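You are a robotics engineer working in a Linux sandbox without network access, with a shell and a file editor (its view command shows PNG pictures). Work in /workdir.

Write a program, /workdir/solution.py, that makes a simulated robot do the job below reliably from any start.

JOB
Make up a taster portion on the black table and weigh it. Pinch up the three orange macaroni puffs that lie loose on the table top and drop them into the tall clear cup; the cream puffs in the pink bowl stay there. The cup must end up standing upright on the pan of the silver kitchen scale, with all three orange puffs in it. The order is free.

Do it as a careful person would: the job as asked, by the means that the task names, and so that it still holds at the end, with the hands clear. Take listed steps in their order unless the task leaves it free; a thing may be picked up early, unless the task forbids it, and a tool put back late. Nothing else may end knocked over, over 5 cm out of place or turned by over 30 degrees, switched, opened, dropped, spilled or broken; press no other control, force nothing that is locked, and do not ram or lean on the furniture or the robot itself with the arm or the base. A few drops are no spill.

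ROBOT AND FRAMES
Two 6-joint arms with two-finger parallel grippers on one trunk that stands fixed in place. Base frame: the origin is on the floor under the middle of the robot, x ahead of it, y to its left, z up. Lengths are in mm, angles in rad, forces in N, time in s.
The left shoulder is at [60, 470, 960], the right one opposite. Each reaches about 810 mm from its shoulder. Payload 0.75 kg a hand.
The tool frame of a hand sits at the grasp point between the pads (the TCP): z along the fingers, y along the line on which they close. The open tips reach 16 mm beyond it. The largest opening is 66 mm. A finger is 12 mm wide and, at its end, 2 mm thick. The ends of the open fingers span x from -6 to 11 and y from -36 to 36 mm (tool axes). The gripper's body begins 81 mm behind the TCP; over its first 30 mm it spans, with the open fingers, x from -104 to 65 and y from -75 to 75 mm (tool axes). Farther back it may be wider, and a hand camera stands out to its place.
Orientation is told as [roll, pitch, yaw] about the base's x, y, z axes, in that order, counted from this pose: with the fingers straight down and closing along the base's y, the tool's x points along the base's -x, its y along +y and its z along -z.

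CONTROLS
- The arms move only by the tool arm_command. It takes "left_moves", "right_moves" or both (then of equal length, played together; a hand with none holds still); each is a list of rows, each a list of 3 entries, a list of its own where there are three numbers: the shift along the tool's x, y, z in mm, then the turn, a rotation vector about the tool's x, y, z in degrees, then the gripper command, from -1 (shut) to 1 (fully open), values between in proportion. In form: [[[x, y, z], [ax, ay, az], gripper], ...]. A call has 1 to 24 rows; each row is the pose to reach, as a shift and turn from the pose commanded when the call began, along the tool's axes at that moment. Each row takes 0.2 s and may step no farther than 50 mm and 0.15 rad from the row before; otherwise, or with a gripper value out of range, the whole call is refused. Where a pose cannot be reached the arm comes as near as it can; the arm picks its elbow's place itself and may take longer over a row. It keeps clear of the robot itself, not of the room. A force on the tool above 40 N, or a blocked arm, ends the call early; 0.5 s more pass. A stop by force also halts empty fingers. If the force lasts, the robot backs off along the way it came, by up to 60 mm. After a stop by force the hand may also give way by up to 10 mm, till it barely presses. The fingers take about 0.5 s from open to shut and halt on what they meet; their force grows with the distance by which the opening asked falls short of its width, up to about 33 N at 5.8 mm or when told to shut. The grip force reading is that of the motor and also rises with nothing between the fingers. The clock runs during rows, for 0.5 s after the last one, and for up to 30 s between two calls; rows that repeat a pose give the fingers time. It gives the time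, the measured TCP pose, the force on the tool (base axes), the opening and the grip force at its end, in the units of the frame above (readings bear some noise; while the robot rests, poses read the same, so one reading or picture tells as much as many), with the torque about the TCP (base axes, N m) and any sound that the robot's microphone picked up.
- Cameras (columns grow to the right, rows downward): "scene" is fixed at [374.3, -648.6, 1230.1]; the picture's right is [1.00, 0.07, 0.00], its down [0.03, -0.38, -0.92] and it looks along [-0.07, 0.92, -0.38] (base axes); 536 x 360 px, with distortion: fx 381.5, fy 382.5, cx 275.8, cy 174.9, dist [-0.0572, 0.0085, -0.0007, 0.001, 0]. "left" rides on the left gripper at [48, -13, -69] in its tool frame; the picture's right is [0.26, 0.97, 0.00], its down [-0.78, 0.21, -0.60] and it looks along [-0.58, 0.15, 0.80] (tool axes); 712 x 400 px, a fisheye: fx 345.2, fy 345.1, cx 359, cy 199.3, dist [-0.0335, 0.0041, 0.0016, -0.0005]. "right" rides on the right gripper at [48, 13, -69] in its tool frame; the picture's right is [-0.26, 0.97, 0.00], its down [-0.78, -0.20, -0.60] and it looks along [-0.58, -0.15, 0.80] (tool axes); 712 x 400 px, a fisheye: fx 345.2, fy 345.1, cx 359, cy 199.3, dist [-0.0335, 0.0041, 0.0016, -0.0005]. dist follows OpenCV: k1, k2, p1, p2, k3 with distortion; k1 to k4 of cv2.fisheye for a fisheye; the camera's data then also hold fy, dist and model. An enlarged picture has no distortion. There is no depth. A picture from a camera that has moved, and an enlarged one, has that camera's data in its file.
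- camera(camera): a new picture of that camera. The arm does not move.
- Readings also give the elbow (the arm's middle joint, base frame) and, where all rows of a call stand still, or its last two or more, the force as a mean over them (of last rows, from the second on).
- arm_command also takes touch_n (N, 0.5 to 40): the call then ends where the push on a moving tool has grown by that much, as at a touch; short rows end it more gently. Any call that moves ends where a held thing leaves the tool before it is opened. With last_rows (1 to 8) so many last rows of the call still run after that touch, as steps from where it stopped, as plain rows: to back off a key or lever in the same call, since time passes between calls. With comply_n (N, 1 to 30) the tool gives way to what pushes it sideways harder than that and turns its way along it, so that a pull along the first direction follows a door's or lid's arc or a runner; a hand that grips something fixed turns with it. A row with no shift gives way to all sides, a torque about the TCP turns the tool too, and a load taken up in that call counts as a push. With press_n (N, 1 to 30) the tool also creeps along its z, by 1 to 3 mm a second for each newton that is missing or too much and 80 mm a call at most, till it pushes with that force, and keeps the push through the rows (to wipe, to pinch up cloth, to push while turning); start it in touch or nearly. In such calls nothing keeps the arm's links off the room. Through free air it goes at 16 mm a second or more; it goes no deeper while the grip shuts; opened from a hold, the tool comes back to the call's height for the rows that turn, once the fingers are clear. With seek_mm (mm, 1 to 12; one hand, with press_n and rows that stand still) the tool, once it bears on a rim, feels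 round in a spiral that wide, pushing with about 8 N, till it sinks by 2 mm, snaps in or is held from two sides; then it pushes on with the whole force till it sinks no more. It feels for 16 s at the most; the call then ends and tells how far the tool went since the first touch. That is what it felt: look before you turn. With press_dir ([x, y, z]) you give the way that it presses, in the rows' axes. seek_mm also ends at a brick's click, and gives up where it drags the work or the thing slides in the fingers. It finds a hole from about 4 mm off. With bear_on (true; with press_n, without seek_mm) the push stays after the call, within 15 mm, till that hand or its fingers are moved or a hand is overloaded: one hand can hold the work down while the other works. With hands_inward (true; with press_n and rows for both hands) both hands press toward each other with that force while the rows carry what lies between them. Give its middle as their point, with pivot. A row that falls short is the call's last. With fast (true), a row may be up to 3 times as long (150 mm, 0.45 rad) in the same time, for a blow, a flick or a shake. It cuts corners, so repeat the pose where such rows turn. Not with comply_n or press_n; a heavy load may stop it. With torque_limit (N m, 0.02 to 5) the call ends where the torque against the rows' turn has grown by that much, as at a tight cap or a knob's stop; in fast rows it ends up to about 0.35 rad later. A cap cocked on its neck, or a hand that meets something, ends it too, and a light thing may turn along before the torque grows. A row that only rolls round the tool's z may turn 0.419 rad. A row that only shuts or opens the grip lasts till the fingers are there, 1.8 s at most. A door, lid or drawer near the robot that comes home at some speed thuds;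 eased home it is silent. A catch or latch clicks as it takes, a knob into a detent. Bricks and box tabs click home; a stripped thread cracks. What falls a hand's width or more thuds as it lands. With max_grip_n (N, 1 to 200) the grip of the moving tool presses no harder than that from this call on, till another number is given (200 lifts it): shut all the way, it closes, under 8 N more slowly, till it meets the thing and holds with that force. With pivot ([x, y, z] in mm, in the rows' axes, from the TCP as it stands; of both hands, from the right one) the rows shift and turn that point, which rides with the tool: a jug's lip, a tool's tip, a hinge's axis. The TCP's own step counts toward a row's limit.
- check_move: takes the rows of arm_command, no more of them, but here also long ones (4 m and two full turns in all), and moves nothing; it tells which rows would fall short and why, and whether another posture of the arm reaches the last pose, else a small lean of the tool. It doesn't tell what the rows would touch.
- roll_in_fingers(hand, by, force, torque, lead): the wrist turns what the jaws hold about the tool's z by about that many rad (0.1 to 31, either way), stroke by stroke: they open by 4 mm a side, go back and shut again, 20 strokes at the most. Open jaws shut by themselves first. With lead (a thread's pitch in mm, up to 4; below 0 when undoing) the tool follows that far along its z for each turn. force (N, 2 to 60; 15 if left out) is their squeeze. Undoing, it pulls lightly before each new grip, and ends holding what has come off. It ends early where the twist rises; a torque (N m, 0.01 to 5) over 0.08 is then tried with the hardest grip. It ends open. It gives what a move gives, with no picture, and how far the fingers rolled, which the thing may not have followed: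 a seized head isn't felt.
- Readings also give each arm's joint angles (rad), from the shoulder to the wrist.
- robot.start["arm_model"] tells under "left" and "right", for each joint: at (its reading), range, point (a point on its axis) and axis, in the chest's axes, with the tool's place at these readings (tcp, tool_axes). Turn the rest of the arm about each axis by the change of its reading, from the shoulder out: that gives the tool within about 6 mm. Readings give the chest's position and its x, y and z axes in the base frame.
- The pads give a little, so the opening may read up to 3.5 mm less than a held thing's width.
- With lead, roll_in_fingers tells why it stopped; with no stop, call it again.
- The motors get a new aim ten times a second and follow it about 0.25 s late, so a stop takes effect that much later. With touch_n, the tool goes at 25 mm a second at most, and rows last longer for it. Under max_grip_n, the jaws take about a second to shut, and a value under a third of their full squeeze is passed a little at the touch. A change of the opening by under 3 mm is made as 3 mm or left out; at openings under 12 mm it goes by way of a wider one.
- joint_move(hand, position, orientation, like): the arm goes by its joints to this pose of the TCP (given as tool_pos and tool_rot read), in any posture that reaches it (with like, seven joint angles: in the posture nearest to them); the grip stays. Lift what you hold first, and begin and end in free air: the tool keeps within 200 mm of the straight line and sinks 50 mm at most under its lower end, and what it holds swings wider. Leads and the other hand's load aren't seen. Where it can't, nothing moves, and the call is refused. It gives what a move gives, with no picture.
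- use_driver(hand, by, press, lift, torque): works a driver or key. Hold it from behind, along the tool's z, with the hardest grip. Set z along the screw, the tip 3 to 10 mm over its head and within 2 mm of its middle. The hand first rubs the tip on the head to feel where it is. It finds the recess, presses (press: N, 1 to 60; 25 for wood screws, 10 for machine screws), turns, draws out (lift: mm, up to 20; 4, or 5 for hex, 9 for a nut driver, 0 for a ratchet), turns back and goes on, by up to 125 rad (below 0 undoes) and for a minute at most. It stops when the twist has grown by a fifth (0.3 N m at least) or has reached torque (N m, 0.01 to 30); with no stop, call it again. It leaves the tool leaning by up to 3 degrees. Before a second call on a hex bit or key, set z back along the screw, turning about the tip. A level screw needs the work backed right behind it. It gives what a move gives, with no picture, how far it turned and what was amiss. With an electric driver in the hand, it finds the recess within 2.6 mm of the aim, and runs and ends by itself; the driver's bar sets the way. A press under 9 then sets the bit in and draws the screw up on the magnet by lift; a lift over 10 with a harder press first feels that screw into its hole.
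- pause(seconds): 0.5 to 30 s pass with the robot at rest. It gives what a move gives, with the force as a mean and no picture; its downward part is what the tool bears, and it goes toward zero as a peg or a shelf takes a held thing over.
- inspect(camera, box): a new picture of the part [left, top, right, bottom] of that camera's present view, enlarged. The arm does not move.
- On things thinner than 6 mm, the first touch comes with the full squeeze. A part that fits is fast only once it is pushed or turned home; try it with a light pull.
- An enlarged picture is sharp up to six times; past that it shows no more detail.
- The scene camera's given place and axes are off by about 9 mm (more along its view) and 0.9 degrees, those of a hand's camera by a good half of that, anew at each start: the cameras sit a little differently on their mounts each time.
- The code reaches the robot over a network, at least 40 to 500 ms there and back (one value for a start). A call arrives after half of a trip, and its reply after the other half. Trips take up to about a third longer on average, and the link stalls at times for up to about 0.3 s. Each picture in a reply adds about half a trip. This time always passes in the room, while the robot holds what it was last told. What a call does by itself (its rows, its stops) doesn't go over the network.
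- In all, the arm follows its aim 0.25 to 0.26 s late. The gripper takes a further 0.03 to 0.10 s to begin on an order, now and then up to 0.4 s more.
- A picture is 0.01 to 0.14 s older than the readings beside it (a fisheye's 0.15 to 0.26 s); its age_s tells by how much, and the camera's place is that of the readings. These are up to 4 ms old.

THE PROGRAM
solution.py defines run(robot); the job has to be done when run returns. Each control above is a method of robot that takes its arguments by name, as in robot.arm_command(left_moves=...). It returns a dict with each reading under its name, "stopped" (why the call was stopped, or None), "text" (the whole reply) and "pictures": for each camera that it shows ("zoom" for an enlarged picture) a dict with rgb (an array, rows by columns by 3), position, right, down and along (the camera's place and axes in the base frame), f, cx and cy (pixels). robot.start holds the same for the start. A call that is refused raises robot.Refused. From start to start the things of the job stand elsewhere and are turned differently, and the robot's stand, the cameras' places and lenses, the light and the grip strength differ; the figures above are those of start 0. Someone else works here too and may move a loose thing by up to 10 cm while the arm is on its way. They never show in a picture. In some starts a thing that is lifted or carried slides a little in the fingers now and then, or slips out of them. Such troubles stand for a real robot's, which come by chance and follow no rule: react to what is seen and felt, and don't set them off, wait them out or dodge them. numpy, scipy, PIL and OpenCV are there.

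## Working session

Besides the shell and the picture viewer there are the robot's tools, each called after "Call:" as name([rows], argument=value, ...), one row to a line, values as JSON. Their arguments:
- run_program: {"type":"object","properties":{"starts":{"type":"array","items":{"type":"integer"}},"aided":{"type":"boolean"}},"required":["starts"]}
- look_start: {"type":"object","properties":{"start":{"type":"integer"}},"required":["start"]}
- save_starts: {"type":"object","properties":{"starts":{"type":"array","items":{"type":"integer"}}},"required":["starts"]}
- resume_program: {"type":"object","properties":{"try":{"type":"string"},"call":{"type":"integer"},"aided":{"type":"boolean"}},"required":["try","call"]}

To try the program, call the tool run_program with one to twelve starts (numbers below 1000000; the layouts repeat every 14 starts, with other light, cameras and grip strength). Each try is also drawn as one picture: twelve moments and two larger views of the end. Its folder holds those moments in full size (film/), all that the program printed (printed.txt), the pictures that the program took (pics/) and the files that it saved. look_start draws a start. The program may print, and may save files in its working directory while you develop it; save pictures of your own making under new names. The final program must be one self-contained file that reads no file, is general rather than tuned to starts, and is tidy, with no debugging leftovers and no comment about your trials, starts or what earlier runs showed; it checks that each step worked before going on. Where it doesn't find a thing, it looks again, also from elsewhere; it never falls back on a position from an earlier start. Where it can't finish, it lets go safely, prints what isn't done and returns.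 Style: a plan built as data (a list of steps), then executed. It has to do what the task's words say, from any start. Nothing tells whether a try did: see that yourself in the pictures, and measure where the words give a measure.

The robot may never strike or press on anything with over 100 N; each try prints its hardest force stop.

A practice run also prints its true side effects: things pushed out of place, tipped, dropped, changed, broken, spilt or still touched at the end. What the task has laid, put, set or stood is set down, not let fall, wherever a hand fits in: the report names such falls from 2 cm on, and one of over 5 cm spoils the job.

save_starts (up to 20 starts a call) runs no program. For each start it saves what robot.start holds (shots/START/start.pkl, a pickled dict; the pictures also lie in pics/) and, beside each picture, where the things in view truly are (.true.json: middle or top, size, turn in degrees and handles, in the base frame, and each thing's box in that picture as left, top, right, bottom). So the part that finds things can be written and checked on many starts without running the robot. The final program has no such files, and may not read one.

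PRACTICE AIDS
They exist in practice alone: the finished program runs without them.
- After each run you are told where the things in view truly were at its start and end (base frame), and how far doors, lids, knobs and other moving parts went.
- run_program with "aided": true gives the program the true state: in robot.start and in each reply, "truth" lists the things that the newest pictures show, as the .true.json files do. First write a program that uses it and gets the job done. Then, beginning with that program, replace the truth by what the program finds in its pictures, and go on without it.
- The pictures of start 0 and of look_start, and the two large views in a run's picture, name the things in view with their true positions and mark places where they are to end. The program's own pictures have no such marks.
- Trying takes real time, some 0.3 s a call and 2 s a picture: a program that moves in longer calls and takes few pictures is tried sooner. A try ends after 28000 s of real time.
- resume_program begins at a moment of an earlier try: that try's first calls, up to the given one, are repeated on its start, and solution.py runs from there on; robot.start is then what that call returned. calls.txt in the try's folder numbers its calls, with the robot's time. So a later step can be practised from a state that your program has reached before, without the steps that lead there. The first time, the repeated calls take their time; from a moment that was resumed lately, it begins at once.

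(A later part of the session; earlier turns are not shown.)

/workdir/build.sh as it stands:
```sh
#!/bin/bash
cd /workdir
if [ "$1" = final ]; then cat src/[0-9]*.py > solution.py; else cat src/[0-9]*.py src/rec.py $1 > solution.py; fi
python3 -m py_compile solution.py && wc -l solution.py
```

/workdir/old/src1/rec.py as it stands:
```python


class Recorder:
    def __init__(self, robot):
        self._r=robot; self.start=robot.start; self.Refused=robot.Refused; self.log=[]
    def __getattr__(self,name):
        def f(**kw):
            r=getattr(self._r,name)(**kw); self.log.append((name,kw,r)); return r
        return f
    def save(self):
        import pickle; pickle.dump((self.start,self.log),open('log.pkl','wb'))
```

Call:
run_program(starts=[0,2,6,5,7], aided=true)

```text
start 0: the program ran to its end; ended at 359 s after 190 calls; force stops 0; side effects: none; picture: runs/011_start0/film.png
truly, at the start (base frame, mm): macaroni puff middle [376.0, -105.0, 728.0], turned 100.0 degrees; clear cup middle [537.0, 96.0, 795.0], turned 55.0 degrees; macaroni puff middle [408.0, -52.0, 728.0], turned -98.0 degrees; macaroni puff middle [339.0, -35.0, 728.0], turned -12.0 degrees; kitchen scale pan top [380.0, 148.0, 738.0], turned 0.0 degrees; kitchen scale middle [380.0, 130.0, 729.0], turned 0.0 degrees; clear tub middle [344.0, 308.0, 752.0], turned -89.0 degrees; kitchen scale tare button middle [435.0, 44.0, 739.0], slid to -0.0 (shut 0.0, open 2.0); zip bag middle [340.0, 308.0, 725.0]; zip bag middle [314.0, 302.0, 725.0]; zip bag middle [294.0, 314.0, 724.0]; zip bag middle [295.0, 318.0, 726.0]; zip bag middle [345.0, 320.0, 727.0]; zip bag middle [382.0, 323.0, 725.0]; zip bag middle [390.0, 325.0, 724.0]; box front flap middle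 [612.0, 401.0, 927.0], turned to -0.0 degrees (shut 0.0, open 170.0)
truly, at the end (base frame, mm): macaroni puff middle [375.0, 132.0, 749.0], turned 69.0 degrees; clear cup middle [379.0, 148.0, 813.0], turned 52.0 degrees; macaroni puff middle [384.0, 157.0, 750.0], turned 30.0 degrees; macaroni puff middle [367.0, 158.0, 749.0], turned -22.0 degrees; kitchen scale pan top [380.0, 148.0, 738.0], turned 0.0 degrees; clear tub middle [344.0, 308.0, 752.0], turned -89.0 degrees; zip bag middle [295.0, 318.0, 726.0]; zip bag middle [314.0, 302.0, 725.0]; zip bag middle [294.0, 314.0, 724.0]; zip bag middle [340.0, 308.0, 725.0]; zip bag middle [345.0, 320.0, 727.0]; zip bag middle [382.0, 323.0, 725.0]; zip bag middle [390.0, 325.0, 724.0]; kitchen scale middle [380.0, 130.0, 729.0], turned 0.0 degrees; macaroni puff middle [318.0, 439.0, 731.0], turned -70.0 degrees; macaroni puff middle [302.0, 447.0, 731.0], turned -65.0 degrees
truly, parts that move: kitchen scale tare button slides from 0 (shut) to 2 (open) mm: -0 at the start, -0 to -0 on the way, -0 at the end; box front flap turns from 0 (shut) to 170 (open) degrees: -0 at the start, -0 to -0 on the way, -0 at the end; fan rotor turns from 0 (shut) to 360 (open) degrees: -0 at the start, -0 to -0 on the way, -0 at the end; fan head turns from 0 (shut) to 60 (open) degrees: 42 at the start, 42 to 42 on the way, 42 at the end; fan switch slides from 0 (shut) to 14 (open) mm: 0 at the start, 0 to 0 on the way, 0 at the end
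mode ('cup', 4, (0, 0, 0))
stand the cup on the pan: the cup has slipped out of the fingers
Done: the cup stands on the pan with the three orange puffs in it.

start 2: the program ran to its end; ended at 364 s after 218 calls; force stops 0; side effects: none; picture: runs/011_start2/film.png
truly, at the start (base frame, mm): macaroni puff middle [302.0, -120.0, 728.0], turned 147.0 degrees; clear cup middle [598.0, 115.0, 795.0], turned -88.0 degrees; macaroni puff middle [336.0, -163.0, 728.0], turned 11.0 degrees; macaroni puff middle [447.0, -182.0, 728.0], turned -177.0 degrees; kitchen scale pan top [380.0, 98.0, 738.0], turned 0.0 degrees; kitchen scale middle [380.0, 80.0, 729.0], turned 0.0 degrees; clear tub middle [344.0, 258.0, 752.0], turned -89.0 degrees; zip bag middle [314.0, 252.0, 725.0]; kitchen scale tare button middle [435.0, -6.0, 739.0], slid to -0.0 (shut 0.0, open 2.0); zip bag middle [340.0, 258.0, 725.0]; zip bag middle [294.0, 264.0, 724.0]; zip bag middle [295.0, 268.0, 726.0]; fan rotor middle [577.0, -141.0, 825.0], turned to -0.0 degrees (shut 0.0, open 360.0); fan head middle [579.0, -143.0, 822.0], turned to 42.0 degrees (shut 0.0, open 60.0); zip bag middle [345.0, 270.0, 727.0]; zip bag middle [382.0, 273.0, 725.0]
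truly, at the end (base frame, mm): macaroni puff middle [365.0, 91.0, 749.0], turned 1.0 degrees; clear cup middle [381.0, 93.0, 813.0], turned -98.0 degrees; macaroni puff middle [396.0, 97.0, 750.0], turned -112.0 degrees; macaroni puff middle [382.0, 83.0, 749.0], turned -112.0 degrees; kitchen scale pan top [380.0, 98.0, 738.0], turned 0.0 degrees; clear tub middle [344.0, 258.0, 752.0], turned -89.0 degrees; zip bag middle [295.0, 268.0, 726.0]; zip bag middle [294.0, 264.0, 724.0]; zip bag middle [314.0, 252.0, 725.0]; zip bag middle [340.0, 258.0, 725.0]; zip bag middle [345.0, 270.0, 727.0]; zip bag middle [382.0, 273.0, 725.0]; zip bag middle [390.0, 275.0, 724.0]; macaroni puff middle [318.0, 389.0, 731.0], turned -70.0 degrees; macaroni puff middle [302.0, 397.0, 731.0], turned -65.0 degrees; macaroni puff middle [290.0, 408.0, 731.0], turned -28.0 degrees
truly, parts that move: kitchen scale tare button slides from 0 (shut) to 2 (open) mm: -0 at the start, -0 to -0 on the way, -0 at the end; fan rotor turns from 0 (shut) to 360 (open) degrees: -0 at the start, -0 to -0 on the way, -0 at the end; fan head turns from 0 (shut) to 60 (open) degrees: 42 at the start, 42 to 42 on the way, 42 at the end; box front flap turns from 0 (shut) to 170 (open) degrees: -0 at the start, -0 to -0 on the way, -0 at the end; box back flap turns from 0 (shut) to 170 (open) degrees: -0 at the start, -0 to -0 on the way, -0 at the end; fan switch slides from 0 (shut) to 14 (open) mm: 0 at the start, 0 to 0 on the way, 0 at the end
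mode ('cup', 4, (0, 28, 0))
stand the cup on the pan: the left arm cannot reach [516.  60. 898.]
Done: the cup stands on the pan with the three orange puffs in it.

start 6: the program ran to its end; ended at 204 s after 97 calls; force stops 0; side effects: cup tipped; picture: runs/011_start6/film.png
truly, at the start (base frame, mm): macaroni puff middle [335.0, -168.0, 728.0], turned 9.0 degrees; clear cup middle [528.0, 55.0, 795.0], turned 0.0 degrees; macaroni puff middle [289.0, -124.0, 728.0], turned 8.0 degrees; macaroni puff middle [323.0, -70.0, 728.0], turned 157.0 degrees; kitchen scale pan top [380.0, 98.0, 738.0], turned 0.0 degrees; fan rotor middle [577.0, -141.0, 825.0], turned to -0.0 degrees (shut 0.0, open 360.0); fan head middle [579.0, -143.0, 822.0], turned to 42.0 degrees (shut 0.0, open 60.0); kitchen scale tare button middle [435.0, -6.0, 739.0], slid to -0.0 (shut 0.0, open 2.0); kitchen scale middle [380.0, 80.0, 729.0], turned 0.0 degrees; clear tub middle [344.0, 258.0, 752.0], turned -89.0 degrees; zip bag middle [314.0, 252.0, 725.0]; zip bag middle [295.0, 268.0, 726.0]; zip bag middle [294.0, 264.0, 724.0]; zip bag middle [340.0, 258.0, 725.0]; desk fan middle [607.0, -171.0, 777.0], turned -136.0 degrees; zip bag middle [345.0, 270.0, 727.0]
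truly, at the end (base frame, mm): macaroni puff middle [335.0, -168.0, 728.0], turned 9.0 degrees; clear cup middle [518.0, -22.0, 755.0], turned -51.0 degrees; macaroni puff middle [289.0, -124.0, 728.0], turned 8.0 degrees; macaroni puff middle [323.0, -70.0, 728.0], turned 157.0 degrees; kitchen scale pan top [380.0, 98.0, 738.0], turned 0.0 degrees; clear tub middle [344.0, 258.0, 752.0], turned -89.0 degrees; zip bag middle [295.0, 268.0, 726.0]; zip bag middle [294.0, 264.0, 724.0]; zip bag middle [314.0, 252.0, 725.0]; zip bag middle [340.0, 258.0, 725.0]; zip bag middle [345.0, 270.0, 727.0]; zip bag middle [382.0, 273.0, 725.0]; zip bag middle [390.0, 275.0, 724.0]; macaroni puff middle [318.0, 389.0, 731.0], turned -70.0 degrees; macaroni puff middle [302.0, 397.0, 731.0], turned -65.0 degrees; macaroni puff middle [290.0, 408.0, 731.0], turned -28.0 degrees
truly, parts that move: fan rotor turns from 0 (shut) to 360 (open) degrees: -0 at the start, -0 to -0 on the way, -0 at the end; fan head turns from 0 (shut) to 60 (open) degrees: 42 at the start, 42 to 42 on the way, 42 at the end; kitchen scale tare button slides from 0 (shut) to 2 (open) mm: -0 at the start, -0 to -0 on the way, -0 at the end; box front flap turns from 0 (shut) to 170 (open) degrees: -0 at the start, -0 to -0 on the way, -0 at the end; box back flap turns from 0 (shut) to 170 (open) degrees: -0 at the start, -0 to -0 on the way, -0 at the end
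mode ('cup', 4, (28, 0, 0))
stand the cup on the pan: the left arm cannot reach [495.  78. 918.]
back off: the left arm cannot reach [495.  78. 938.]
pinch the cup's rim: no hand can get at the cup
pinch the cup's rim: no hand can get at the cup
pinch the cup's rim: no hand can get at the cup
pinch the cup's rim: no hand can get at the cup
pinch the cup's rim: no hand can get at the cup
pinch the cup's rim: no hand can get at the cup
pinch the cup's rim: no hand can get at the cup
Not done: pinch the cup's rim; stand the cup on the pan; find puff 1; pinch up puff 1; drop puff 1 into the cup; find puff 2; pinch up puff 2; drop puff 2 into the cup; find puff 3; pinch up puff 3; drop puff 3 into the cup; withdraw and check the result

start 5: the program ran to its end; ended at 905 s after 467 calls; force stops 0; side effects: none; picture: runs/011_start5/film.png
truly, at the start (base frame, mm): macaroni puff middle [456.0, -38.0, 728.0], turned -139.0 degrees; clear cup middle [573.0, 118.0, 795.0], turned 132.0 degrees; macaroni puff middle [365.0, -16.0, 728.0], turned -7.0 degrees; macaroni puff middle [407.0, -108.0, 728.0], turned -87.0 degrees; kitchen scale pan top [380.0, 148.0, 738.0], turned 0.0 degrees; kitchen scale middle [380.0, 130.0, 729.0], turned 0.0 degrees; clear tub middle [345.0, 308.0, 752.0], turned -89.0 degrees; kitchen scale tare button middle [435.0, 44.0, 739.0], slid to -0.0 (shut 0.0, open 2.0); zip bag middle [314.0, 302.0, 725.0]; zip bag middle [340.0, 308.0, 725.0]; zip bag middle [294.0, 314.0, 724.0]; zip bag middle [295.0, 318.0, 726.0]; zip bag middle [345.0, 319.0, 727.0]; zip bag middle [383.0, 323.0, 725.0]; zip bag middle [390.0, 325.0, 724.0]; box front flap middle [612.0, 401.0, 927.0], turned to -0.0 degrees (shut 0.0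, open 170.0)
truly, at the end (base frame, mm): macaroni puff middle [369.0, 138.0, 750.0], turned -78.0 degrees; clear cup middle [380.0, 147.0, 813.0], turned 131.0 degrees; macaroni puff middle [412.0, 121.0, 745.0], turned -76.0 degrees; macaroni puff middle [396.0, 148.0, 749.0], turned -8.0 degrees; kitchen scale pan top [380.0, 148.0, 738.0], turned 0.0 degrees; clear tub middle [345.0, 308.0, 752.0], turned -89.0 degrees; zip bag middle [295.0, 318.0, 726.0]; zip bag middle [314.0, 302.0, 725.0]; zip bag middle [294.0, 314.0, 724.0]; zip bag middle [340.0, 308.0, 725.0]; zip bag middle [345.0, 319.0, 727.0]; zip bag middle [383.0, 323.0, 725.0]; zip bag middle [390.0, 325.0, 724.0]; kitchen scale middle [380.0, 130.0, 729.0], turned 0.0 degrees; macaroni puff middle [318.0, 439.0, 731.0], turned -70.0 degrees; macaroni puff middle [302.0, 447.0, 731.0], turned -65.0 degrees
truly, parts that move: kitchen scale tare button slides from 0 (shut) to 2 (open) mm: -0 at the start, -0 to -0 on the way, -0 at the end; box front flap turns from 0 (shut) to 170 (open) degrees: -0 at the start, -0 to -0 on the way, -0 at the end; fan rotor turns from 0 (shut) to 360 (open) degrees: -0 at the start, -0 to -0 on the way, -0 at the end; fan head turns from 0 (shut) to 60 (open) degrees: 42 at the start, 42 to 42 on the way, 42 at the end; fan switch slides from 0 (shut) to 14 (open) mm: 0 at the start, 0 to 0 on the way, 0 at the end
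mode ('puff', (0, -70, 150))
drop puff 2 into the cup: the puff has slipped out of the fingers
pinch up puff 3: no hand can get at a loose puff
pinch up puff 3: no hand can get at a loose puff
pinch up puff 3: no hand can get at a loose puff
pinch up puff 3: no hand can get at a loose puff
pinch up puff 3: no hand can get at a loose puff
pinch up puff 3: no hand can get at a loose puff
pinch up puff 3: no hand can get at a loose puff
pinch up puff 3: no hand can get at a loose puff
Not done: find puff 3; pinch up puff 3; drop puff 3 into the cup; withdraw and check the result

start 7: the program ran to its end; ended at 1056 s after 500 calls; force stops 0; side effects: none; picture: runs/011_start7/film.png
truly, at the start (base frame, mm): macaroni puff middle [412.0, -122.0, 728.0], turned 83.0 degrees; clear cup middle [546.0, 87.0, 795.0], turned 79.0 degrees; macaroni puff middle [380.0, -192.0, 728.0], turned 176.0 degrees; macaroni puff middle [387.0, -58.0, 728.0], turned -15.0 degrees; kitchen scale pan top [380.0, 98.0, 738.0], turned 0.0 degrees; kitchen scale middle [380.0, 80.0, 729.0], turned 0.0 degrees; kitchen scale tare button middle [435.0, -6.0, 739.0], slid to -0.0 (shut 0.0, open 2.0); fan rotor middle [577.0, -141.0, 825.0], turned to -0.0 degrees (shut 0.0, open 360.0); fan head middle [579.0, -143.0, 822.0], turned to 42.0 degrees (shut 0.0, open 60.0); clear tub middle [344.0, 258.0, 752.0], turned -89.0 degrees; zip bag middle [314.0, 252.0, 725.0]; zip bag middle [340.0, 258.0, 725.0]; zip bag middle [294.0, 264.0, 724.0]; zip bag middle [295.0, 268.0, 726.0]; zip bag middle [345.0, 270.0, 727.0]; zip bag middle [382.0, 273.0, 725.0]
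truly, at the end (base frame, mm): macaroni puff middle [418.0, -69.0, 727.0], turned 177.0 degrees; clear cup middle [381.0, 96.0, 813.0], turned 70.0 degrees; macaroni puff middle [378.0, 82.0, 749.0], turned -103.0 degrees; macaroni puff middle [399.0, -71.0, 728.0], turned -7.0 degrees; kitchen scale pan top [380.0, 98.0, 738.0], turned 0.0 degrees; clear tub middle [344.0, 258.0, 752.0], turned -89.0 degrees; zip bag middle [295.0, 268.0, 726.0]; zip bag middle [294.0, 264.0, 724.0]; zip bag middle [314.0, 252.0, 725.0]; zip bag middle [340.0, 258.0, 725.0]; zip bag middle [345.0, 270.0, 727.0]; zip bag middle [382.0, 273.0, 725.0]; zip bag middle [390.0, 275.0, 724.0]; macaroni puff middle [318.0, 389.0, 731.0], turned -70.0 degrees; macaroni puff middle [302.0, 397.0, 731.0], turned -65.0 degrees; macaroni puff middle [290.0, 408.0, 731.0], turned -28.0 degrees
truly, parts that move: kitchen scale tare button slides from 0 (shut) to 2 (open) mm: -0 at the start, -0 to -0 on the way, -0 at the end; fan rotor turns from 0 (shut) to 360 (open) degrees: -0 at the start, -0 to -0 on the way, -0 at the end; fan head turns from 0 (shut) to 60 (open) degrees: 42 at the start, 42 to 42 on the way, 42 at the end; box front flap turns from 0 (shut) to 170 (open) degrees: -0 at the start, -0 to -0 on the way, -0 at the end; fan switch slides from 0 (shut) to 14 (open) mm: 0 at the start, 0 to 0 on the way, 0 at the end
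mode ('puff', (-20, -130, 150))
drop puff 2 into the cup: the puff has slipped out of the fingers
find puff 2: no loose puff is to be seen
find puff 2: no loose puff is to be seen
find puff 2: no loose puff is to be seen
find puff 2: no loose puff is to be seen
find puff 2: no loose puff is to be seen
find puff 2: no loose puff is to be seen
find puff 2: no loose puff is to be seen
find puff 2: no loose puff is to be seen
Not done: find puff 2; pinch up puff 2; drop puff 2 into the cup; find puff 3; pinch up puff 3; drop puff 3 into the cup; withdraw and check the result
```

```bash
cd /workdir && ./build.sh
```

```text
1430 solution.py
```

Call:
run_program(starts=[18,19,20,21,23,24,25,26,27,28,29,30], aided=true)

```text
start 18: the program ran to its end; ended at 239 s after 147 calls; force stops 0; side effects: none; picture: runs/012_start18/film.png
truly, at the start (base frame, mm): macaroni puff middle [355.0, -144.0, 728.0], turned 93.0 degrees; clear cup middle [587.0, 158.0, 795.0], turned -12.0 degrees; macaroni puff middle [307.0, -17.0, 728.0], turned -160.0 degrees; macaroni puff middle [498.0, 54.0, 728.0], turned 86.0 degrees; kitchen scale pan top [380.0, 148.0, 738.0], turned 0.0 degrees; clear tub middle [345.0, 308.0, 752.0], turned -89.0 degrees; kitchen scale middle [380.0, 130.0, 729.0], turned 0.0 degrees; kitchen scale tare button middle [435.0, 44.0, 739.0], slid to -0.0 (shut 0.0, open 2.0); fan rotor middle [577.0, -91.0, 825.0], turned to -0.0 degrees (shut 0.0, open 360.0); zip bag middle [314.0, 302.0, 725.0]; zip bag middle [340.0, 308.0, 725.0]; fan head middle [579.0, -93.0, 822.0], turned to 42.0 degrees (shut 0.0, open 60.0); zip bag middle [295.0, 318.0, 726.0]; zip bag middle [294.0, 314.0, 724.0]; zip bag middle [345.0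, 319.0, 727.0]; zip bag middle [383.0, 323.0, 725.0]
truly, at the end (base frame, mm): macaroni puff middle [373.0, 161.0, 749.0], turned 84.0 degrees; clear cup middle [378.0, 147.0, 813.0], turned -18.0 degrees; macaroni puff middle [391.0, 149.0, 749.0], turned 133.0 degrees; macaroni puff middle [371.0, 143.0, 749.0], turned -128.0 degrees; kitchen scale pan top [380.0, 148.0, 738.0], turned 0.0 degrees; clear tub middle [345.0, 308.0, 752.0], turned -89.0 degrees; zip bag middle [295.0, 318.0, 726.0]; zip bag middle [314.0, 302.0, 725.0]; zip bag middle [294.0, 314.0, 724.0]; zip bag middle [340.0, 308.0, 725.0]; zip bag middle [345.0, 319.0, 727.0]; zip bag middle [383.0, 323.0, 725.0]; zip bag middle [390.0, 325.0, 724.0]; kitchen scale middle [380.0, 130.0, 729.0], turned 0.0 degrees; macaroni puff middle [318.0, 439.0, 731.0], turned -70.0 degrees; macaroni puff middle [302.0, 447.0, 731.0], turned -65.0 degrees
truly, parts that move: kitchen scale tare button slides from 0 (shut) to 2 (open) mm: -0 at the start, -0 to -0 on the way, -0 at the end; fan rotor turns from 0 (shut) to 360 (open) degrees: -0 at the start, -0 to -0 on the way, -0 at the end; fan head turns from 0 (shut) to 60 (open) degrees: 42 at the start, 42 to 42 on the way, 42 at the end; box front flap turns from 0 (shut) to 170 (open) degrees: -0 at the start, -0 to -0 on the way, -0 at the end; box back flap turns from 0 (shut) to 170 (open) degrees: -0 at the start, -0 to -0 on the way, -0 at the end; fan switch slides from 0 (shut) to 14 (open) mm: 0 at the start, 0 to 0 on the way, 0 at the end
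Done: the cup stands on the pan with the three orange puffs in it.

start 19: the program ran to its end; ended at 259 s after 139 calls; force stops 0; side effects: none; picture: runs/012_start19/film.png
truly, at the start (base frame, mm): macaroni puff middle [456.0, -38.0, 728.0], turned -139.0 degrees; clear cup middle [573.0, 118.0, 795.0], turned 132.0 degrees; macaroni puff middle [365.0, -16.0, 728.0], turned -7.0 degrees; macaroni puff middle [407.0, -108.0, 728.0], turned -87.0 degrees; kitchen scale pan top [380.0, 148.0, 738.0], turned 0.0 degrees; clear tub middle [344.0, 308.0, 752.0], turned -89.0 degrees; fan rotor middle [577.0, -91.0, 825.0], turned to -0.0 degrees (shut 0.0, open 360.0); kitchen scale middle [380.0, 130.0, 729.0], turned 0.0 degrees; fan head middle [579.0, -93.0, 822.0], turned to 42.0 degrees (shut 0.0, open 60.0); box front flap middle [612.0, 401.0, 927.0], turned to -0.0 degrees (shut 0.0, open 170.0); zip bag middle [340.0, 308.0, 725.0]; zip bag middle [314.0, 302.0, 725.0]; zip bag middle [345.0, 320.0, 727.0]; zip bag middle [382.0, 323.0, 725.0]; zip bag middle [390.0, 325.0, 724.0]; zip bag middle [295.0, 318.0, 726.0]
truly, at the end (base frame, mm): macaroni puff middle [371.0, 135.0, 751.0], turned 113.0 degrees; clear cup middle [380.0, 147.0, 813.0], turned 122.0 degrees; macaroni puff middle [382.0, 161.0, 749.0], turned 175.0 degrees; macaroni puff middle [365.0, 150.0, 749.0], turned 149.0 degrees; kitchen scale pan top [380.0, 148.0, 738.0], turned 0.0 degrees; clear tub middle [344.0, 308.0, 752.0], turned -89.0 degrees; zip bag middle [295.0, 318.0, 726.0]; zip bag middle [314.0, 302.0, 725.0]; zip bag middle [294.0, 314.0, 724.0]; zip bag middle [340.0, 308.0, 725.0]; zip bag middle [345.0, 320.0, 727.0];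 zip bag middle [382.0, 323.0, 725.0]; zip bag middle [390.0, 325.0, 724.0]; kitchen scale middle [380.0, 130.0, 729.0], turned 0.0 degrees; macaroni puff middle [318.0, 439.0, 731.0], turned -70.0 degrees; macaroni puff middle [302.0, 447.0, 731.0], turned -65.0 degrees
truly, parts that move: fan rotor turns from 0 (shut) to 360 (open) degrees: -0 at the start, -0 to -0 on the way, -0 at the end; fan head turns from 0 (shut) to 60 (open) degrees: 42 at the start, 42 to 42 on the way, 42 at the end; box front flap turns from 0 (shut) to 170 (open) degrees: -0 at the start, -0 to -0 on the way, -0 at the end; kitchen scale tare button slides from 0 (shut) to 2 (open) mm: -0 at the start, -0 to -0 on the way, -0 at the end; fan switch slides from 0 (shut) to 14 (open) mm: 0 at the start, 0 to 0 on the way, 0 at the end
Done: the cup stands on the pan with the three orange puffs in it.

start 20: the program ran to its end; ended at 220 s after 137 calls; force stops 0; side effects: none; picture: runs/012_start20/film.png
truly, at the start (base frame, mm): macaroni puff middle [335.0, -168.0, 728.0], turned 9.0 degrees; clear cup middle [528.0, 55.0, 795.0], turned 0.0 degrees; macaroni puff middle [289.0, -124.0, 728.0], turned 8.0 degrees; macaroni puff middle [323.0, -70.0, 728.0], turned 157.0 degrees; kitchen scale pan top [380.0, 98.0, 738.0], turned 0.0 degrees; kitchen scale middle [380.0, 80.0, 729.0], turned 0.0 degrees; kitchen scale tare button middle [435.0, -6.0, 739.0], slid to -0.0 (shut 0.0, open 2.0); clear tub middle [344.0, 258.0, 752.0], turned -89.0 degrees; fan rotor middle [577.0, -141.0, 825.0], turned to -0.0 degrees (shut 0.0, open 360.0); zip bag middle [314.0, 252.0, 725.0]; fan head middle [579.0, -143.0, 822.0], turned to 42.0 degrees (shut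 0.0, open 60.0); zip bag middle [295.0, 268.0, 726.0]; zip bag middle [294.0, 264.0, 724.0]; zip bag middle [340.0, 258.0, 725.0]; zip bag middle [345.0, 270.0, 727.0]; zip bag middle [382.0, 273.0, 725.0]
truly, at the end (base frame, mm): macaroni puff middle [371.0, 106.0, 749.0], turned 63.0 degrees; clear cup middle [379.0, 95.0, 813.0], turned 4.0 degrees; macaroni puff middle [387.0, 106.0, 749.0], turned -24.0 degrees; macaroni puff middle [382.0, 80.0, 750.0], turned 8.0 degrees; kitchen scale pan top [380.0, 98.0, 738.0], turned 0.0 degrees; clear tub middle [344.0, 258.0, 752.0], turned -89.0 degrees; zip bag middle [295.0, 268.0, 726.0]; zip bag middle [294.0, 264.0, 724.0]; zip bag middle [314.0, 252.0, 725.0]; zip bag middle [340.0, 258.0, 725.0]; zip bag middle [345.0, 270.0, 727.0]; zip bag middle [382.0, 273.0, 725.0]; zip bag middle [390.0, 275.0, 724.0]; macaroni puff middle [318.0, 389.0, 731.0], turned -70.0 degrees; macaroni puff middle [302.0, 397.0, 731.0], turned -65.0 degrees; macaroni puff middle [290.0, 408.0, 731.0], turned -28.0 degrees
truly, parts that move: kitchen scale tare button slides from 0 (shut) to 2 (open) mm: -0 at the start, -0 to -0 on the way, -0 at the end; fan rotor turns from 0 (shut) to 360 (open) degrees: -0 at the start, -0 to -0 on the way, -0 at the end; fan head turns from 0 (shut) to 60 (open) degrees: 42 at the start, 42 to 42 on the way, 42 at the end; box front flap turns from 0 (shut) to 170 (open) degrees: -0 at the start, -0 to -0 on the way, -0 at the end; box back flap turns from 0 (shut) to 170 (open) degrees: -0 at the start, -0 to -0 on the way, -0 at the end
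Done: the cup stands on the pan with the three orange puffs in it.

start 21: the program ran to its end; ended at 235 s after 138 calls; force stops 0; side effects: none; picture: runs/012_start21/film.png
truly, at the start (base frame, mm): macaroni puff middle [412.0, -122.0, 728.0], turned 83.0 degrees; clear cup middle [546.0, 87.0, 795.0], turned 79.0 degrees; macaroni puff middle [380.0, -192.0, 728.0], turned 176.0 degrees; macaroni puff middle [387.0, -58.0, 728.0], turned -15.0 degrees; kitchen scale pan top [380.0, 98.0, 738.0], turned 0.0 degrees; kitchen scale middle [380.0, 80.0, 729.0], turned 0.0 degrees; clear tub middle [344.0, 258.0, 752.0], turned -89.0 degrees; fan rotor middle [577.0, -141.0, 825.0], turned to -0.0 degrees (shut 0.0, open 360.0); fan head middle [579.0, -143.0, 822.0], turned to 42.0 degrees (shut 0.0, open 60.0); zip bag middle [314.0, 252.0, 725.0]; zip bag middle [340.0, 258.0, 725.0]; zip bag middle [294.0, 264.0, 724.0]; zip bag middle [295.0, 268.0, 726.0]; kitchen scale tare button middle [435.0, -6.0, 739.0], slid to -0.0 (shut 0.0, open 2.0); zip bag middle [345.0, 270.0, 727.0]; zip bag middle [382.0, 273.0, 725.0]
truly, at the end (base frame, mm): macaroni puff middle [389.0, 83.0, 749.0], turned 137.0 degrees; clear cup middle [379.0, 94.0, 813.0], turned 74.0 degrees; macaroni puff middle [390.0, 103.0, 749.0], turned -172.0 degrees; macaroni puff middle [371.0, 99.0, 749.0], turned -98.0 degrees; kitchen scale pan top [380.0, 98.0, 738.0], turned 0.0 degrees; clear tub middle [344.0, 258.0, 752.0], turned -89.0 degrees; zip bag middle [295.0, 268.0, 726.0]; zip bag middle [294.0, 264.0, 724.0]; zip bag middle [314.0, 252.0, 725.0]; zip bag middle [340.0, 258.0, 725.0]; zip bag middle [345.0, 270.0, 727.0]; zip bag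 middle [382.0, 273.0, 725.0]; zip bag middle [390.0, 275.0, 724.0]; macaroni puff middle [318.0, 389.0, 731.0], turned -70.0 degrees; macaroni puff middle [302.0, 397.0, 731.0], turned -65.0 degrees; macaroni puff middle [290.0, 408.0, 731.0], turned -28.0 degrees
truly, parts that move: fan rotor turns from 0 (shut) to 360 (open) degrees: -0 at the start, -0 to -0 on the way, -0 at the end; fan head turns from 0 (shut) to 60 (open) degrees: 42 at the start, 42 to 42 on the way, 42 at the end; kitchen scale tare button slides from 0 (shut) to 2 (open) mm: -0 at the start, -0 to -0 on the way, -0 at the end; box front flap turns from 0 (shut) to 170 (open) degrees: -0 at the start, -0 to -0 on the way, -0 at the end; fan switch slides from 0 (shut) to 14 (open) mm: 0 at the start, 0 to 0 on the way, 0 at the end
Done: the cup stands on the pan with the three orange puffs in it.

start 23: the program ran to its end; ended at 257 s after 142 calls; force stops 0; side effects: none; picture: runs/012_start23/film.png
truly, at the start (base frame, mm): macaroni puff middle [459.0, -101.0, 728.0], turned -59.0 degrees; clear cup middle [598.0, 115.0, 795.0], turned -176.0 degrees; macaroni puff middle [384.0, -111.0, 728.0], turned 49.0 degrees; macaroni puff middle [433.0, -2.0, 728.0], turned -116.0 degrees; kitchen scale pan top [430.0, 148.0, 738.0], turned 0.0 degrees; kitchen scale middle [430.0, 130.0, 729.0], turned 0.0 degrees; clear tub middle [395.0, 308.0, 752.0], turned -89.0 degrees; kitchen scale tare button middle [485.0, 44.0, 739.0], slid to -0.0 (shut 0.0, open 2.0); zip bag middle [364.0, 302.0, 725.0]; zip bag middle [390.0, 308.0, 725.0]; zip bag middle [344.0, 314.0, 724.0]; zip bag middle [345.0, 318.0, 726.0]; zip bag middle [395.0, 319.0, 727.0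]; zip bag middle [433.0, 323.0, 725.0]; zip bag middle [440.0, 325.0, 724.0]; fan rotor middle [627.0, -91.0, 825.0], turned to -0.0 degrees (shut 0.0, open 360.0)
truly, at the end (base frame, mm): macaroni puff middle [438.0, 144.0, 750.0], turned -2.0 degrees; clear cup middle [429.0, 146.0, 813.0], turned -176.0 degrees; macaroni puff middle [419.0, 135.0, 749.0], turned 63.0 degrees; macaroni puff middle [416.0, 155.0, 750.0], turned -154.0 degrees; kitchen scale pan top [430.0, 148.0, 738.0], turned 0.0 degrees; clear tub middle [395.0, 308.0, 752.0], turned -89.0 degrees; zip bag middle [345.0, 318.0, 726.0]; zip bag middle [344.0, 314.0, 724.0]; zip bag middle [364.0, 302.0, 725.0]; zip bag middle [390.0, 308.0, 725.0]; zip bag middle [395.0, 319.0, 727.0]; zip bag middle [433.0, 323.0, 725.0]; zip bag middle [440.0, 325.0, 724.0]; macaroni puff middle [368.0, 439.0, 731.0], turned -70.0 degrees; macaroni puff middle [352.0, 447.0, 731.0], turned -65.0 degrees; macaroni puff middle [340.0, 458.0, 731.0], turned -28.0 degrees
truly, parts that move: kitchen scale tare button slides from 0 (shut) to 2 (open) mm: -0 at the start, -0 to -0 on the way, -0 at the end; fan rotor turns from 0 (shut) to 360 (open) degrees: -0 at the start, -0 to -0 on the way, -0 at the end; fan head turns from 0 (shut) to 60 (open) degrees: 42 at the start, 42 to 42 on the way, 42 at the end; box front flap turns from 0 (shut) to 170 (open) degrees: -0 at the start, -0 to -0 on the way, -0 at the end; fan switch slides from 0 (shut) to 14 (open) mm: 0 at the start, 0 to 0 on the way, 0 at the end
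Done: the cup stands on the pan with the three orange puffs in it.

start 24: the program ran to its end; ended at 254 s after 139 calls; force stops 0; side effects: none; picture: runs/012_start24/film.png
truly, at the start (base frame, mm): macaroni puff middle [301.0, -136.0, 728.0], turned 117.0 degrees; clear cup middle [541.0, 103.0, 795.0], turned -33.0 degrees; macaroni puff middle [418.0, -118.0, 728.0], turned 117.0 degrees; macaroni puff middle [440.0, -5.0, 728.0], turned 158.0 degrees; kitchen scale pan top [380.0, 148.0, 738.0], turned 0.0 degrees; kitchen scale middle [380.0, 130.0, 729.0], turned 0.0 degrees; clear tub middle [345.0, 308.0, 752.0], turned -89.0 degrees; fan rotor middle [577.0, -91.0, 825.0], turned to -0.0 degrees (shut 0.0, open 360.0); fan head middle [579.0, -93.0, 822.0], turned to 42.0 degrees (shut 0.0, open 60.0); kitchen scale tare button middle [435.0, 44.0, 739.0], slid to -0.0 (shut 0.0, open 2.0); zip bag middle [314.0, 302.0, 725.0]; zip bag middle [340.0, 308.0, 725.0]; zip bag middle [294.0, 314.0, 724.0]; zip bag middle [295.0, 318.0, 726.0]; zip bag middle [345.0, 320.0, 727.0]; zip bag middle [383.0, 323.0, 725.0]
truly, at the end (base frame, mm): macaroni puff middle [369.0, 148.0, 749.0], turned 113.0 degrees; clear cup middle [381.0, 144.0, 813.0], turned -32.0 degrees; macaroni puff middle [388.0, 157.0, 749.0], turned -20.0 degrees; macaroni puff middle [386.0, 131.0, 749.0], turned 61.0 degrees; kitchen scale pan top [380.0, 148.0, 738.0], turned 0.0 degrees; clear tub middle [345.0, 308.0, 752.0], turned -89.0 degrees; zip bag middle [295.0, 318.0, 726.0]; zip bag middle [314.0, 302.0, 725.0]; zip bag middle [294.0, 314.0, 724.0]; zip bag middle [340.0, 308.0, 725.0]; zip bag middle [345.0, 320.0, 727.0]; zip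 bag middle [383.0, 323.0, 725.0]; zip bag middle [390.0, 325.0, 724.0]; kitchen scale middle [380.0, 130.0, 729.0], turned 0.0 degrees; macaroni puff middle [318.0, 439.0, 731.0], turned -70.0 degrees; macaroni puff middle [302.0, 447.0, 731.0], turned -65.0 degrees
truly, parts that move: fan rotor turns from 0 (shut) to 360 (open) degrees: -0 at the start, -0 to -0 on the way, -0 at the end; fan head turns from 0 (shut) to 60 (open) degrees: 42 at the start, 42 to 42 on the way, 42 at the end; kitchen scale tare button slides from 0 (shut) to 2 (open) mm: -0 at the start, -0 to -0 on the way, -0 at the end; box front flap turns from 0 (shut) to 170 (open) degrees: -0 at the start, -0 to -0 on the way, -0 at the end; box back flap turns from 0 (shut) to 170 (open) degrees: -0 at the start, -0 to -0 on the way, -0 at the end; fan switch slides from 0 (shut) to 14 (open) mm: 0 at the start, 0 to 0 on the way, 0 at the end
Done: the cup stands on the pan with the three orange puffs in it.

start 25: the program ran to its end; ended at 206 s after 133 calls; force stops 0; side effects: none; picture: runs/012_start25/film.png
truly, at the start (base frame, mm): macaroni puff middle [449.0, -16.0, 728.0], turned 125.0 degrees; clear cup middle [536.0, 152.0, 795.0], turned -122.0 degrees; macaroni puff middle [294.0, -88.0, 728.0], turned -140.0 degrees; macaroni puff middle [501.0, 47.0, 728.0], turned -32.0 degrees; kitchen scale pan top [380.0, 148.0, 738.0], turned 0.0 degrees; clear tub middle [344.0, 308.0, 752.0], turned -89.0 degrees; box front flap middle [612.0, 401.0, 927.0], turned to -0.0 degrees (shut 0.0, open 170.0); zip bag middle [340.0, 308.0, 725.0]; zip bag middle [314.0, 302.0, 725.0]; zip bag middle [345.0, 320.0, 727.0]; zip bag middle [295.0, 318.0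, 726.0]; kitchen scale middle [380.0, 130.0, 729.0], turned 0.0 degrees; zip bag middle [382.0, 323.0, 725.0]; zip bag middle [294.0, 314.0, 724.0]; glove pack middle [633.0, 403.0, 922.0], its own corners [[540.0, 447.0, 866.0], [569.0, 321.0, 866.0], [767.0, 367.0, 931.0], [737.0, 494.0, 931.0]], 84% lying open; zip bag middle [390.0, 325.0, 724.0]
truly, at the end (base frame, mm): macaroni puff middle [394.0, 144.0, 750.0], turned 153.0 degrees; clear cup middle [379.0, 144.0, 813.0], turned -124.0 degrees; macaroni puff middle [383.0, 156.0, 750.0], turned -8.0 degrees; macaroni puff middle [372.0, 137.0, 749.0], turned -162.0 degrees; kitchen scale pan top [380.0, 148.0, 738.0], turned 0.0 degrees; clear tub middle [344.0, 308.0, 752.0], turned -89.0 degrees; zip bag middle [295.0, 318.0, 726.0]; zip bag middle [314.0, 302.0, 725.0]; zip bag middle [294.0, 314.0, 724.0]; zip bag middle [340.0, 308.0, 725.0]; zip bag middle [345.0, 320.0, 727.0]; zip bag middle [382.0, 323.0, 725.0]; zip bag middle [390.0, 325.0, 724.0]; kitchen scale middle [380.0, 130.0, 729.0], turned 0.0 degrees; macaroni puff middle [318.0, 439.0, 731.0], turned -70.0 degrees; macaroni puff middle [302.0, 447.0, 731.0], turned -65.0 degrees
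truly, parts that move: box front flap turns from 0 (shut) to 170 (open) degrees: -0 at the start, -0 to -0 on the way, -0 at the end; kitchen scale tare button slides from 0 (shut) to 2 (open) mm: -0 at the start, -0 to -0 on the way, -0 at the end; fan rotor turns from 0 (shut) to 360 (open) degrees: -0 at the start, -0 to -0 on the way, -0 at the end; fan head turns from 0 (shut) to 60 (open) degrees: 42 at the start, 42 to 42 on the way, 42 at the end
Done: the cup stands on the pan with the three orange puffs in it.

start 26: the program ran to its end; ended at 230 s after 138 calls; force stops 0; side effects: none; picture: runs/012_start26/film.png
truly, at the start (base frame, mm): macaroni puff middle [311.0, -83.0, 728.0], turned -65.0 degrees; clear cup middle [662.0, 149.0, 795.0], turned 136.0 degrees; macaroni puff middle [349.0, -91.0, 728.0], turned -178.0 degrees; macaroni puff middle [449.0, 7.0, 728.0], turned 166.0 degrees; kitchen scale pan top [380.0, 198.0, 738.0], turned 0.0 degrees; kitchen scale middle [380.0, 180.0, 729.0], turned 0.0 degrees; clear tub middle [344.0, 358.0, 752.0], turned -89.0 degrees; zip bag middle [340.0, 358.0, 725.0]; zip bag middle [314.0, 352.0, 725.0]; kitchen scale tare button middle [435.0, 94.0, 739.0], slid to -0.0 (shut 0.0, open 2.0); zip bag middle [345.0, 370.0, 727.0]; zip bag middle [382.0, 373.0, 725.0]; zip bag middle [295.0, 368.0, 726.0]; zip bag middle [294.0, 364.0, 724.0]; zip bag middle [390.0, 375.0, 724.0]; box front flap middle [612.0, 451.0, 927.0], turned to -0.0 degrees (shut 0.0, open 170.0)
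truly, at the end (base frame, mm): macaroni puff middle [374.0, 178.0, 749.0], turned -114.0 degrees; clear cup middle [377.0, 193.0, 813.0], turned 109.0 degrees; macaroni puff middle [391.0, 189.0, 749.0], turned 111.0 degrees; macaroni puff middle [382.0, 206.0, 749.0], turned -81.0 degrees; kitchen scale pan top [380.0, 198.0, 738.0], turned 0.0 degrees; clear tub middle [344.0, 358.0, 752.0], turned -89.0 degrees; zip bag middle [314.0, 352.0, 725.0]; zip bag middle [295.0, 368.0, 726.0]; zip bag middle [294.0, 364.0, 724.0]; zip bag middle [340.0, 358.0, 725.0]; zip bag middle [345.0, 370.0, 727.0]; kitchen scale middle [380.0, 180.0, 729.0], turned 0.0 degrees; zip bag middle [382.0, 373.0, 725.0]; zip bag middle [390.0, 375.0, 724.0]; macaroni puff middle [318.0, 489.0, 731.0], turned -70.0 degrees; macaroni puff middle [302.0, 497.0, 731.0], turned -65.0 degrees
truly, parts that move: kitchen scale tare button slides from 0 (shut) to 2 (open) mm: -0 at the start, -0 to -0 on the way, -0 at the end; box front flap turns from 0 (shut) to 170 (open) degrees: -0 at the start, -0 to -0 on the way, -0 at the end; fan rotor turns from 0 (shut) to 360 (open) degrees: -0 at the start, -0 to -0 on the way, -0 at the end; fan head turns from 0 (shut) to 60 (open) degrees: 42 at the start, 42 to 42 on the way, 42 at the end; fan switch slides from 0 (shut) to 14 (open) mm: 0 at the start, 0 to 0 on the way, 0 at the end; box back flap turns from 0 (shut) to 170 (open) degrees: -0 at the start, -0 to -0 on the way, -0 at the end
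Done: the cup stands on the pan with the three orange puffs in it.

start 27: the program ran to its end; ended at 253 s after 139 calls; force stops 0; side effects: none; picture: runs/012_start27/film.png
truly, at the start (base frame, mm): macaroni puff middle [357.0, -85.0, 728.0], turned -120.0 degrees; clear cup middle [559.0, 36.0, 795.0], turned 19.0 degrees; macaroni puff middle [308.0, -127.0, 728.0], turned 119.0 degrees; macaroni puff middle [329.0, -161.0, 728.0], turned 47.0 degrees; kitchen scale pan top [380.0, 98.0, 738.0], turned 0.0 degrees; kitchen scale middle [380.0, 80.0, 729.0], turned 0.0 degrees; clear tub middle [344.0, 258.0, 752.0], turned -89.0 degrees; fan rotor middle [577.0, -141.0, 825.0], turned to -0.0 degrees (shut 0.0, open 360.0); fan head middle [579.0, -143.0, 822.0], turned to 42.0 degrees (shut 0.0, open 60.0); zip bag middle [340.0, 258.0, 725.0]; zip bag middle [314.0, 252.0, 725.0]; zip bag middle [345.0, 270.0, 727.0]; zip bag middle [295.0, 268.0, 726.0]; zip bag middle [294.0, 264.0, 724.0]; zip bag middle [382.0, 273.0, 725.0]; kitchen scale tare button middle [435.0, -6.0, 739.0], slid to -0.0 (shut 0.0, open 2.0)
truly, at the end (base frame, mm): macaroni puff middle [387.0, 89.0, 749.0], turned -39.0 degrees; clear cup middle [380.0, 98.0, 813.0], turned 25.0 degrees; macaroni puff middle [367.0, 91.0, 749.0], turned 141.0 degrees; macaroni puff middle [391.0, 110.0, 749.0], turned 49.0 degrees; kitchen scale pan top [380.0, 98.0, 738.0], turned 0.0 degrees; clear tub middle [344.0, 258.0, 752.0], turned -89.0 degrees; zip bag middle [295.0, 268.0, 726.0]; zip bag middle [294.0, 264.0, 724.0]; zip bag middle [314.0, 252.0, 725.0]; zip bag middle [340.0, 258.0, 725.0]; zip bag middle [345.0, 270.0, 727.0]; zip bag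 middle [382.0, 273.0, 725.0]; zip bag middle [390.0, 275.0, 724.0]; macaroni puff middle [318.0, 389.0, 731.0], turned -70.0 degrees; macaroni puff middle [302.0, 397.0, 731.0], turned -65.0 degrees; macaroni puff middle [290.0, 408.0, 731.0], turned -28.0 degrees
truly, parts that move: fan rotor turns from 0 (shut) to 360 (open) degrees: -0 at the start, -0 to -0 on the way, -0 at the end; fan head turns from 0 (shut) to 60 (open) degrees: 42 at the start, 42 to 42 on the way, 42 at the end; kitchen scale tare button slides from 0 (shut) to 2 (open) mm: -0 at the start, -0 to -0 on the way, -0 at the end; box front flap turns from 0 (shut) to 170 (open) degrees: -0 at the start, -0 to -0 on the way, -0 at the end; box back flap turns from 0 (shut) to 170 (open) degrees: -0 at the start, -0 to -0 on the way, -0 at the end; fan switch slides from 0 (shut) to 14 (open) mm: 0 at the start, 0 to 0 on the way, 0 at the end
Done: the cup stands on the pan with the three orange puffs in it.

start 28: the program ran to its end; ended at 241 s after 138 calls; force stops 0; side effects: none; picture: runs/012_start28/film.png
truly, at the start (base frame, mm): macaroni puff middle [376.0, -105.0, 728.0], turned 100.0 degrees; clear cup middle [537.0, 96.0, 795.0], turned 55.0 degrees; macaroni puff middle [408.0, -52.0, 728.0], turned -98.0 degrees; macaroni puff middle [339.0, -35.0, 728.0], turned -12.0 degrees; kitchen scale pan top [380.0, 148.0, 738.0], turned 0.0 degrees; kitchen scale middle [380.0, 130.0, 729.0], turned 0.0 degrees; fan rotor middle [577.0, -91.0, 825.0], turned to -0.0 degrees (shut 0.0, open 360.0); fan head middle [579.0, -93.0, 822.0], turned to 42.0 degrees (shut 0.0, open 60.0); kitchen scale tare button middle [435.0, 44.0, 739.0], slid to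 -0.0 (shut 0.0, open 2.0); clear tub middle [344.0, 308.0, 752.0], turned -89.0 degrees; zip bag middle [340.0, 308.0, 725.0]; zip bag middle [314.0, 302.0, 725.0]; zip bag middle [294.0, 314.0, 724.0]; zip bag middle [345.0, 320.0, 727.0]; zip bag middle [295.0, 318.0, 726.0]; zip bag middle [382.0, 323.0, 725.0]
truly, at the end (base frame, mm): macaroni puff middle [390.0, 142.0, 749.0], turned 44.0 degrees; clear cup middle [380.0, 147.0, 813.0], turned 58.0 degrees; macaroni puff middle [370.0, 157.0, 749.0], turned -5.0 degrees; macaroni puff middle [388.0, 161.0, 749.0], turned 73.0 degrees; kitchen scale pan top [380.0, 148.0, 738.0], turned 0.0 degrees; clear tub middle [344.0, 308.0, 752.0], turned -89.0 degrees; zip bag middle [295.0, 318.0, 726.0]; zip bag middle [314.0, 302.0, 725.0]; zip bag middle [294.0, 314.0, 724.0]; zip bag middle [340.0, 308.0, 725.0]; zip bag middle [345.0, 320.0, 727.0]; zip bag middle [382.0, 323.0, 725.0]; zip bag middle [390.0, 325.0, 724.0]; kitchen scale middle [380.0, 130.0, 729.0], turned 0.0 degrees; macaroni puff middle [318.0, 439.0, 731.0], turned -70.0 degrees; macaroni puff middle [302.0, 447.0, 731.0], turned -65.0 degrees
truly, parts that move: fan rotor turns from 0 (shut) to 360 (open) degrees: -0 at the start, -0 to -0 on the way, -0 at the end; fan head turns from 0 (shut) to 60 (open) degrees: 42 at the start, 42 to 42 on the way, 42 at the end; kitchen scale tare button slides from 0 (shut) to 2 (open) mm: -0 at the start, -0 to -0 on the way, -0 at the end; box front flap turns from 0 (shut) to 170 (open) degrees: -0 at the start, -0 to -0 on the way, -0 at the end; fan switch slides from 0 (shut) to 14 (open) mm: 0 at the start, 0 to 0 on the way, 0 at the end
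Done: the cup stands on the pan with the three orange puffs in it.

start 29: the program ran to its end; ended at 218 s after 139 calls; force stops 0; side effects: none; picture: runs/012_start29/film.png
truly, at the start (base frame, mm): macaroni puff middle [310.0, -98.0, 728.0], turned 179.0 degrees; clear cup middle [596.0, 88.0, 795.0], turned -53.0 degrees; macaroni puff middle [425.0, -95.0, 728.0], turned -138.0 degrees; macaroni puff middle [343.0, -130.0, 728.0], turned -137.0 degrees; kitchen scale pan top [380.0, 98.0, 738.0], turned 0.0 degrees; kitchen scale middle [380.0, 80.0, 729.0], turned 0.0 degrees; clear tub middle [344.0, 258.0, 752.0], turned -89.0 degrees; kitchen scale tare button middle [435.0, -6.0, 739.0], slid to -0.0 (shut 0.0, open 2.0); zip bag middle [314.0, 252.0, 725.0]; zip bag middle [340.0, 258.0, 725.0]; zip bag middle [294.0, 264.0, 724.0]; zip bag middle [295.0, 268.0, 726.0]; zip bag middle [345.0, 270.0, 727.0]; zip bag middle [382.0, 273.0, 725.0]; zip bag middle [390.0, 275.0, 724.0]; fan rotor middle [577.0, -141.0, 825.0], turned to -0.0 degrees (shut 0.0, open 360.0)
truly, at the end (base frame, mm): macaroni puff middle [387.0, 78.0, 750.0], turned 77.0 degrees; clear cup middle [382.0, 94.0, 813.0], turned -56.0 degrees; macaroni puff middle [373.0, 84.0, 750.0], turned -41.0 degrees; macaroni puff middle [384.0, 109.0, 749.0], turned 86.0 degrees; kitchen scale pan top [380.0, 98.0, 738.0], turned 0.0 degrees; clear tub middle [344.0, 258.0, 752.0], turned -89.0 degrees; zip bag middle [295.0, 268.0, 726.0]; zip bag middle [294.0, 264.0, 724.0]; zip bag middle [314.0, 252.0, 725.0]; zip bag middle [340.0, 258.0, 725.0]; zip bag middle [345.0, 270.0, 727.0]; zip bag middle [382.0, 273.0, 725.0]; zip bag middle [390.0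, 275.0, 724.0]; macaroni puff middle [318.0, 389.0, 731.0], turned -70.0 degrees; macaroni puff middle [302.0, 397.0, 731.0], turned -65.0 degrees; macaroni puff middle [290.0, 408.0, 731.0], turned -28.0 degrees
truly, parts that move: kitchen scale tare button slides from 0 (shut) to 2 (open) mm: -0 at the start, -0 to -0 on the way, -0 at the end; fan rotor turns from 0 (shut) to 360 (open) degrees: -0 at the start, -0 to -0 on the way, -0 at the end; box front flap turns from 0 (shut) to 170 (open) degrees: -0 at the start, -0 to -0 on the way, -0 at the end; fan head turns from 0 (shut) to 60 (open) degrees: 42 at the start, 42 to 42 on the way, 42 at the end; fan switch slides from 0 (shut) to 14 (open) mm: 0 at the start, 0 to 0 on the way, 0 at the end; box back flap turns from 0 (shut) to 170 (open) degrees: -0 at the start, -0 to -0 on the way, -0 at the end
Done: the cup stands on the pan with the three orange puffs in it.

start 30: the program ran to its end; ended at 197 s after 137 calls; force stops 0; side effects: none; picture: runs/012_start30/film.png
truly, at the start (base frame, mm): macaroni puff middle [302.0, -120.0, 728.0], turned 147.0 degrees; clear cup middle [598.0, 115.0, 795.0], turned -88.0 degrees; macaroni puff middle [336.0, -163.0, 728.0], turned 11.0 degrees; macaroni puff middle [447.0, -182.0, 728.0], turned -177.0 degrees; kitchen scale pan top [380.0, 98.0, 738.0], turned 0.0 degrees; fan rotor middle [577.0, -141.0, 825.0], turned to -0.0 degrees (shut 0.0, open 360.0); fan head middle [579.0, -143.0, 822.0], turned to 42.0 degrees (shut 0.0, open 60.0); kitchen scale tare button middle [435.0, -6.0, 739.0], slid to -0.0 (shut 0.0, open 2.0); kitchen scale middle [380.0, 80.0, 729.0], turned 0.0 degrees; clear tub middle [344.0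, 258.0, 752.0], turned -89.0 degrees; zip bag middle [314.0, 252.0, 725.0]; zip bag middle [295.0, 268.0, 726.0]; zip bag middle [294.0, 264.0, 724.0]; zip bag middle [340.0, 258.0, 725.0]; zip bag middle [345.0, 270.0, 727.0]; zip bag middle [383.0, 273.0, 725.0]
truly, at the end (base frame, mm): macaroni puff middle [395.0, 96.0, 749.0], turned -97.0 degrees; clear cup middle [382.0, 94.0, 813.0], turned -90.0 degrees; macaroni puff middle [370.0, 92.0, 749.0], turned -178.0 degrees; macaroni puff middle [382.0, 109.0, 750.0], turned 85.0 degrees; kitchen scale pan top [380.0, 98.0, 738.0], turned 0.0 degrees; clear tub middle [344.0, 258.0, 752.0], turned -89.0 degrees; zip bag middle [295.0, 268.0, 726.0]; zip bag middle [294.0, 264.0, 724.0]; zip bag middle [314.0, 252.0, 725.0]; zip bag middle [340.0, 258.0, 725.0]; zip bag middle [345.0, 270.0, 727.0]; zip bag middle [383.0, 273.0, 725.0]; zip bag middle [390.0, 275.0, 724.0]; macaroni puff middle [318.0, 389.0, 731.0], turned -70.0 degrees; macaroni puff middle [302.0, 397.0, 731.0], turned -65.0 degrees; macaroni puff middle [290.0, 408.0, 731.0], turned -28.0 degrees
truly, parts that move: fan rotor turns from 0 (shut) to 360 (open) degrees: -0 at the start, -0 to -0 on the way, -0 at the end; fan head turns from 0 (shut) to 60 (open) degrees: 42 at the start, 42 to 42 on the way, 42 at the end; kitchen scale tare button slides from 0 (shut) to 2 (open) mm: -0 at the start, -0 to -0 on the way, -0 at the end; box front flap turns from 0 (shut) to 170 (open) degrees: -0 at the start, -0 to -0 on the way, -0 at the end; box back flap turns from 0 (shut) to 170 (open) degrees: -0 at the start, -0 to -0 on the way, -0 at the end; fan switch slides from 0 (shut) to 14 (open) mm: 0 at the start, 0 to 0 on the way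, 0 at the end
Done: the cup stands on the pan with the three orange puffs in it.
```

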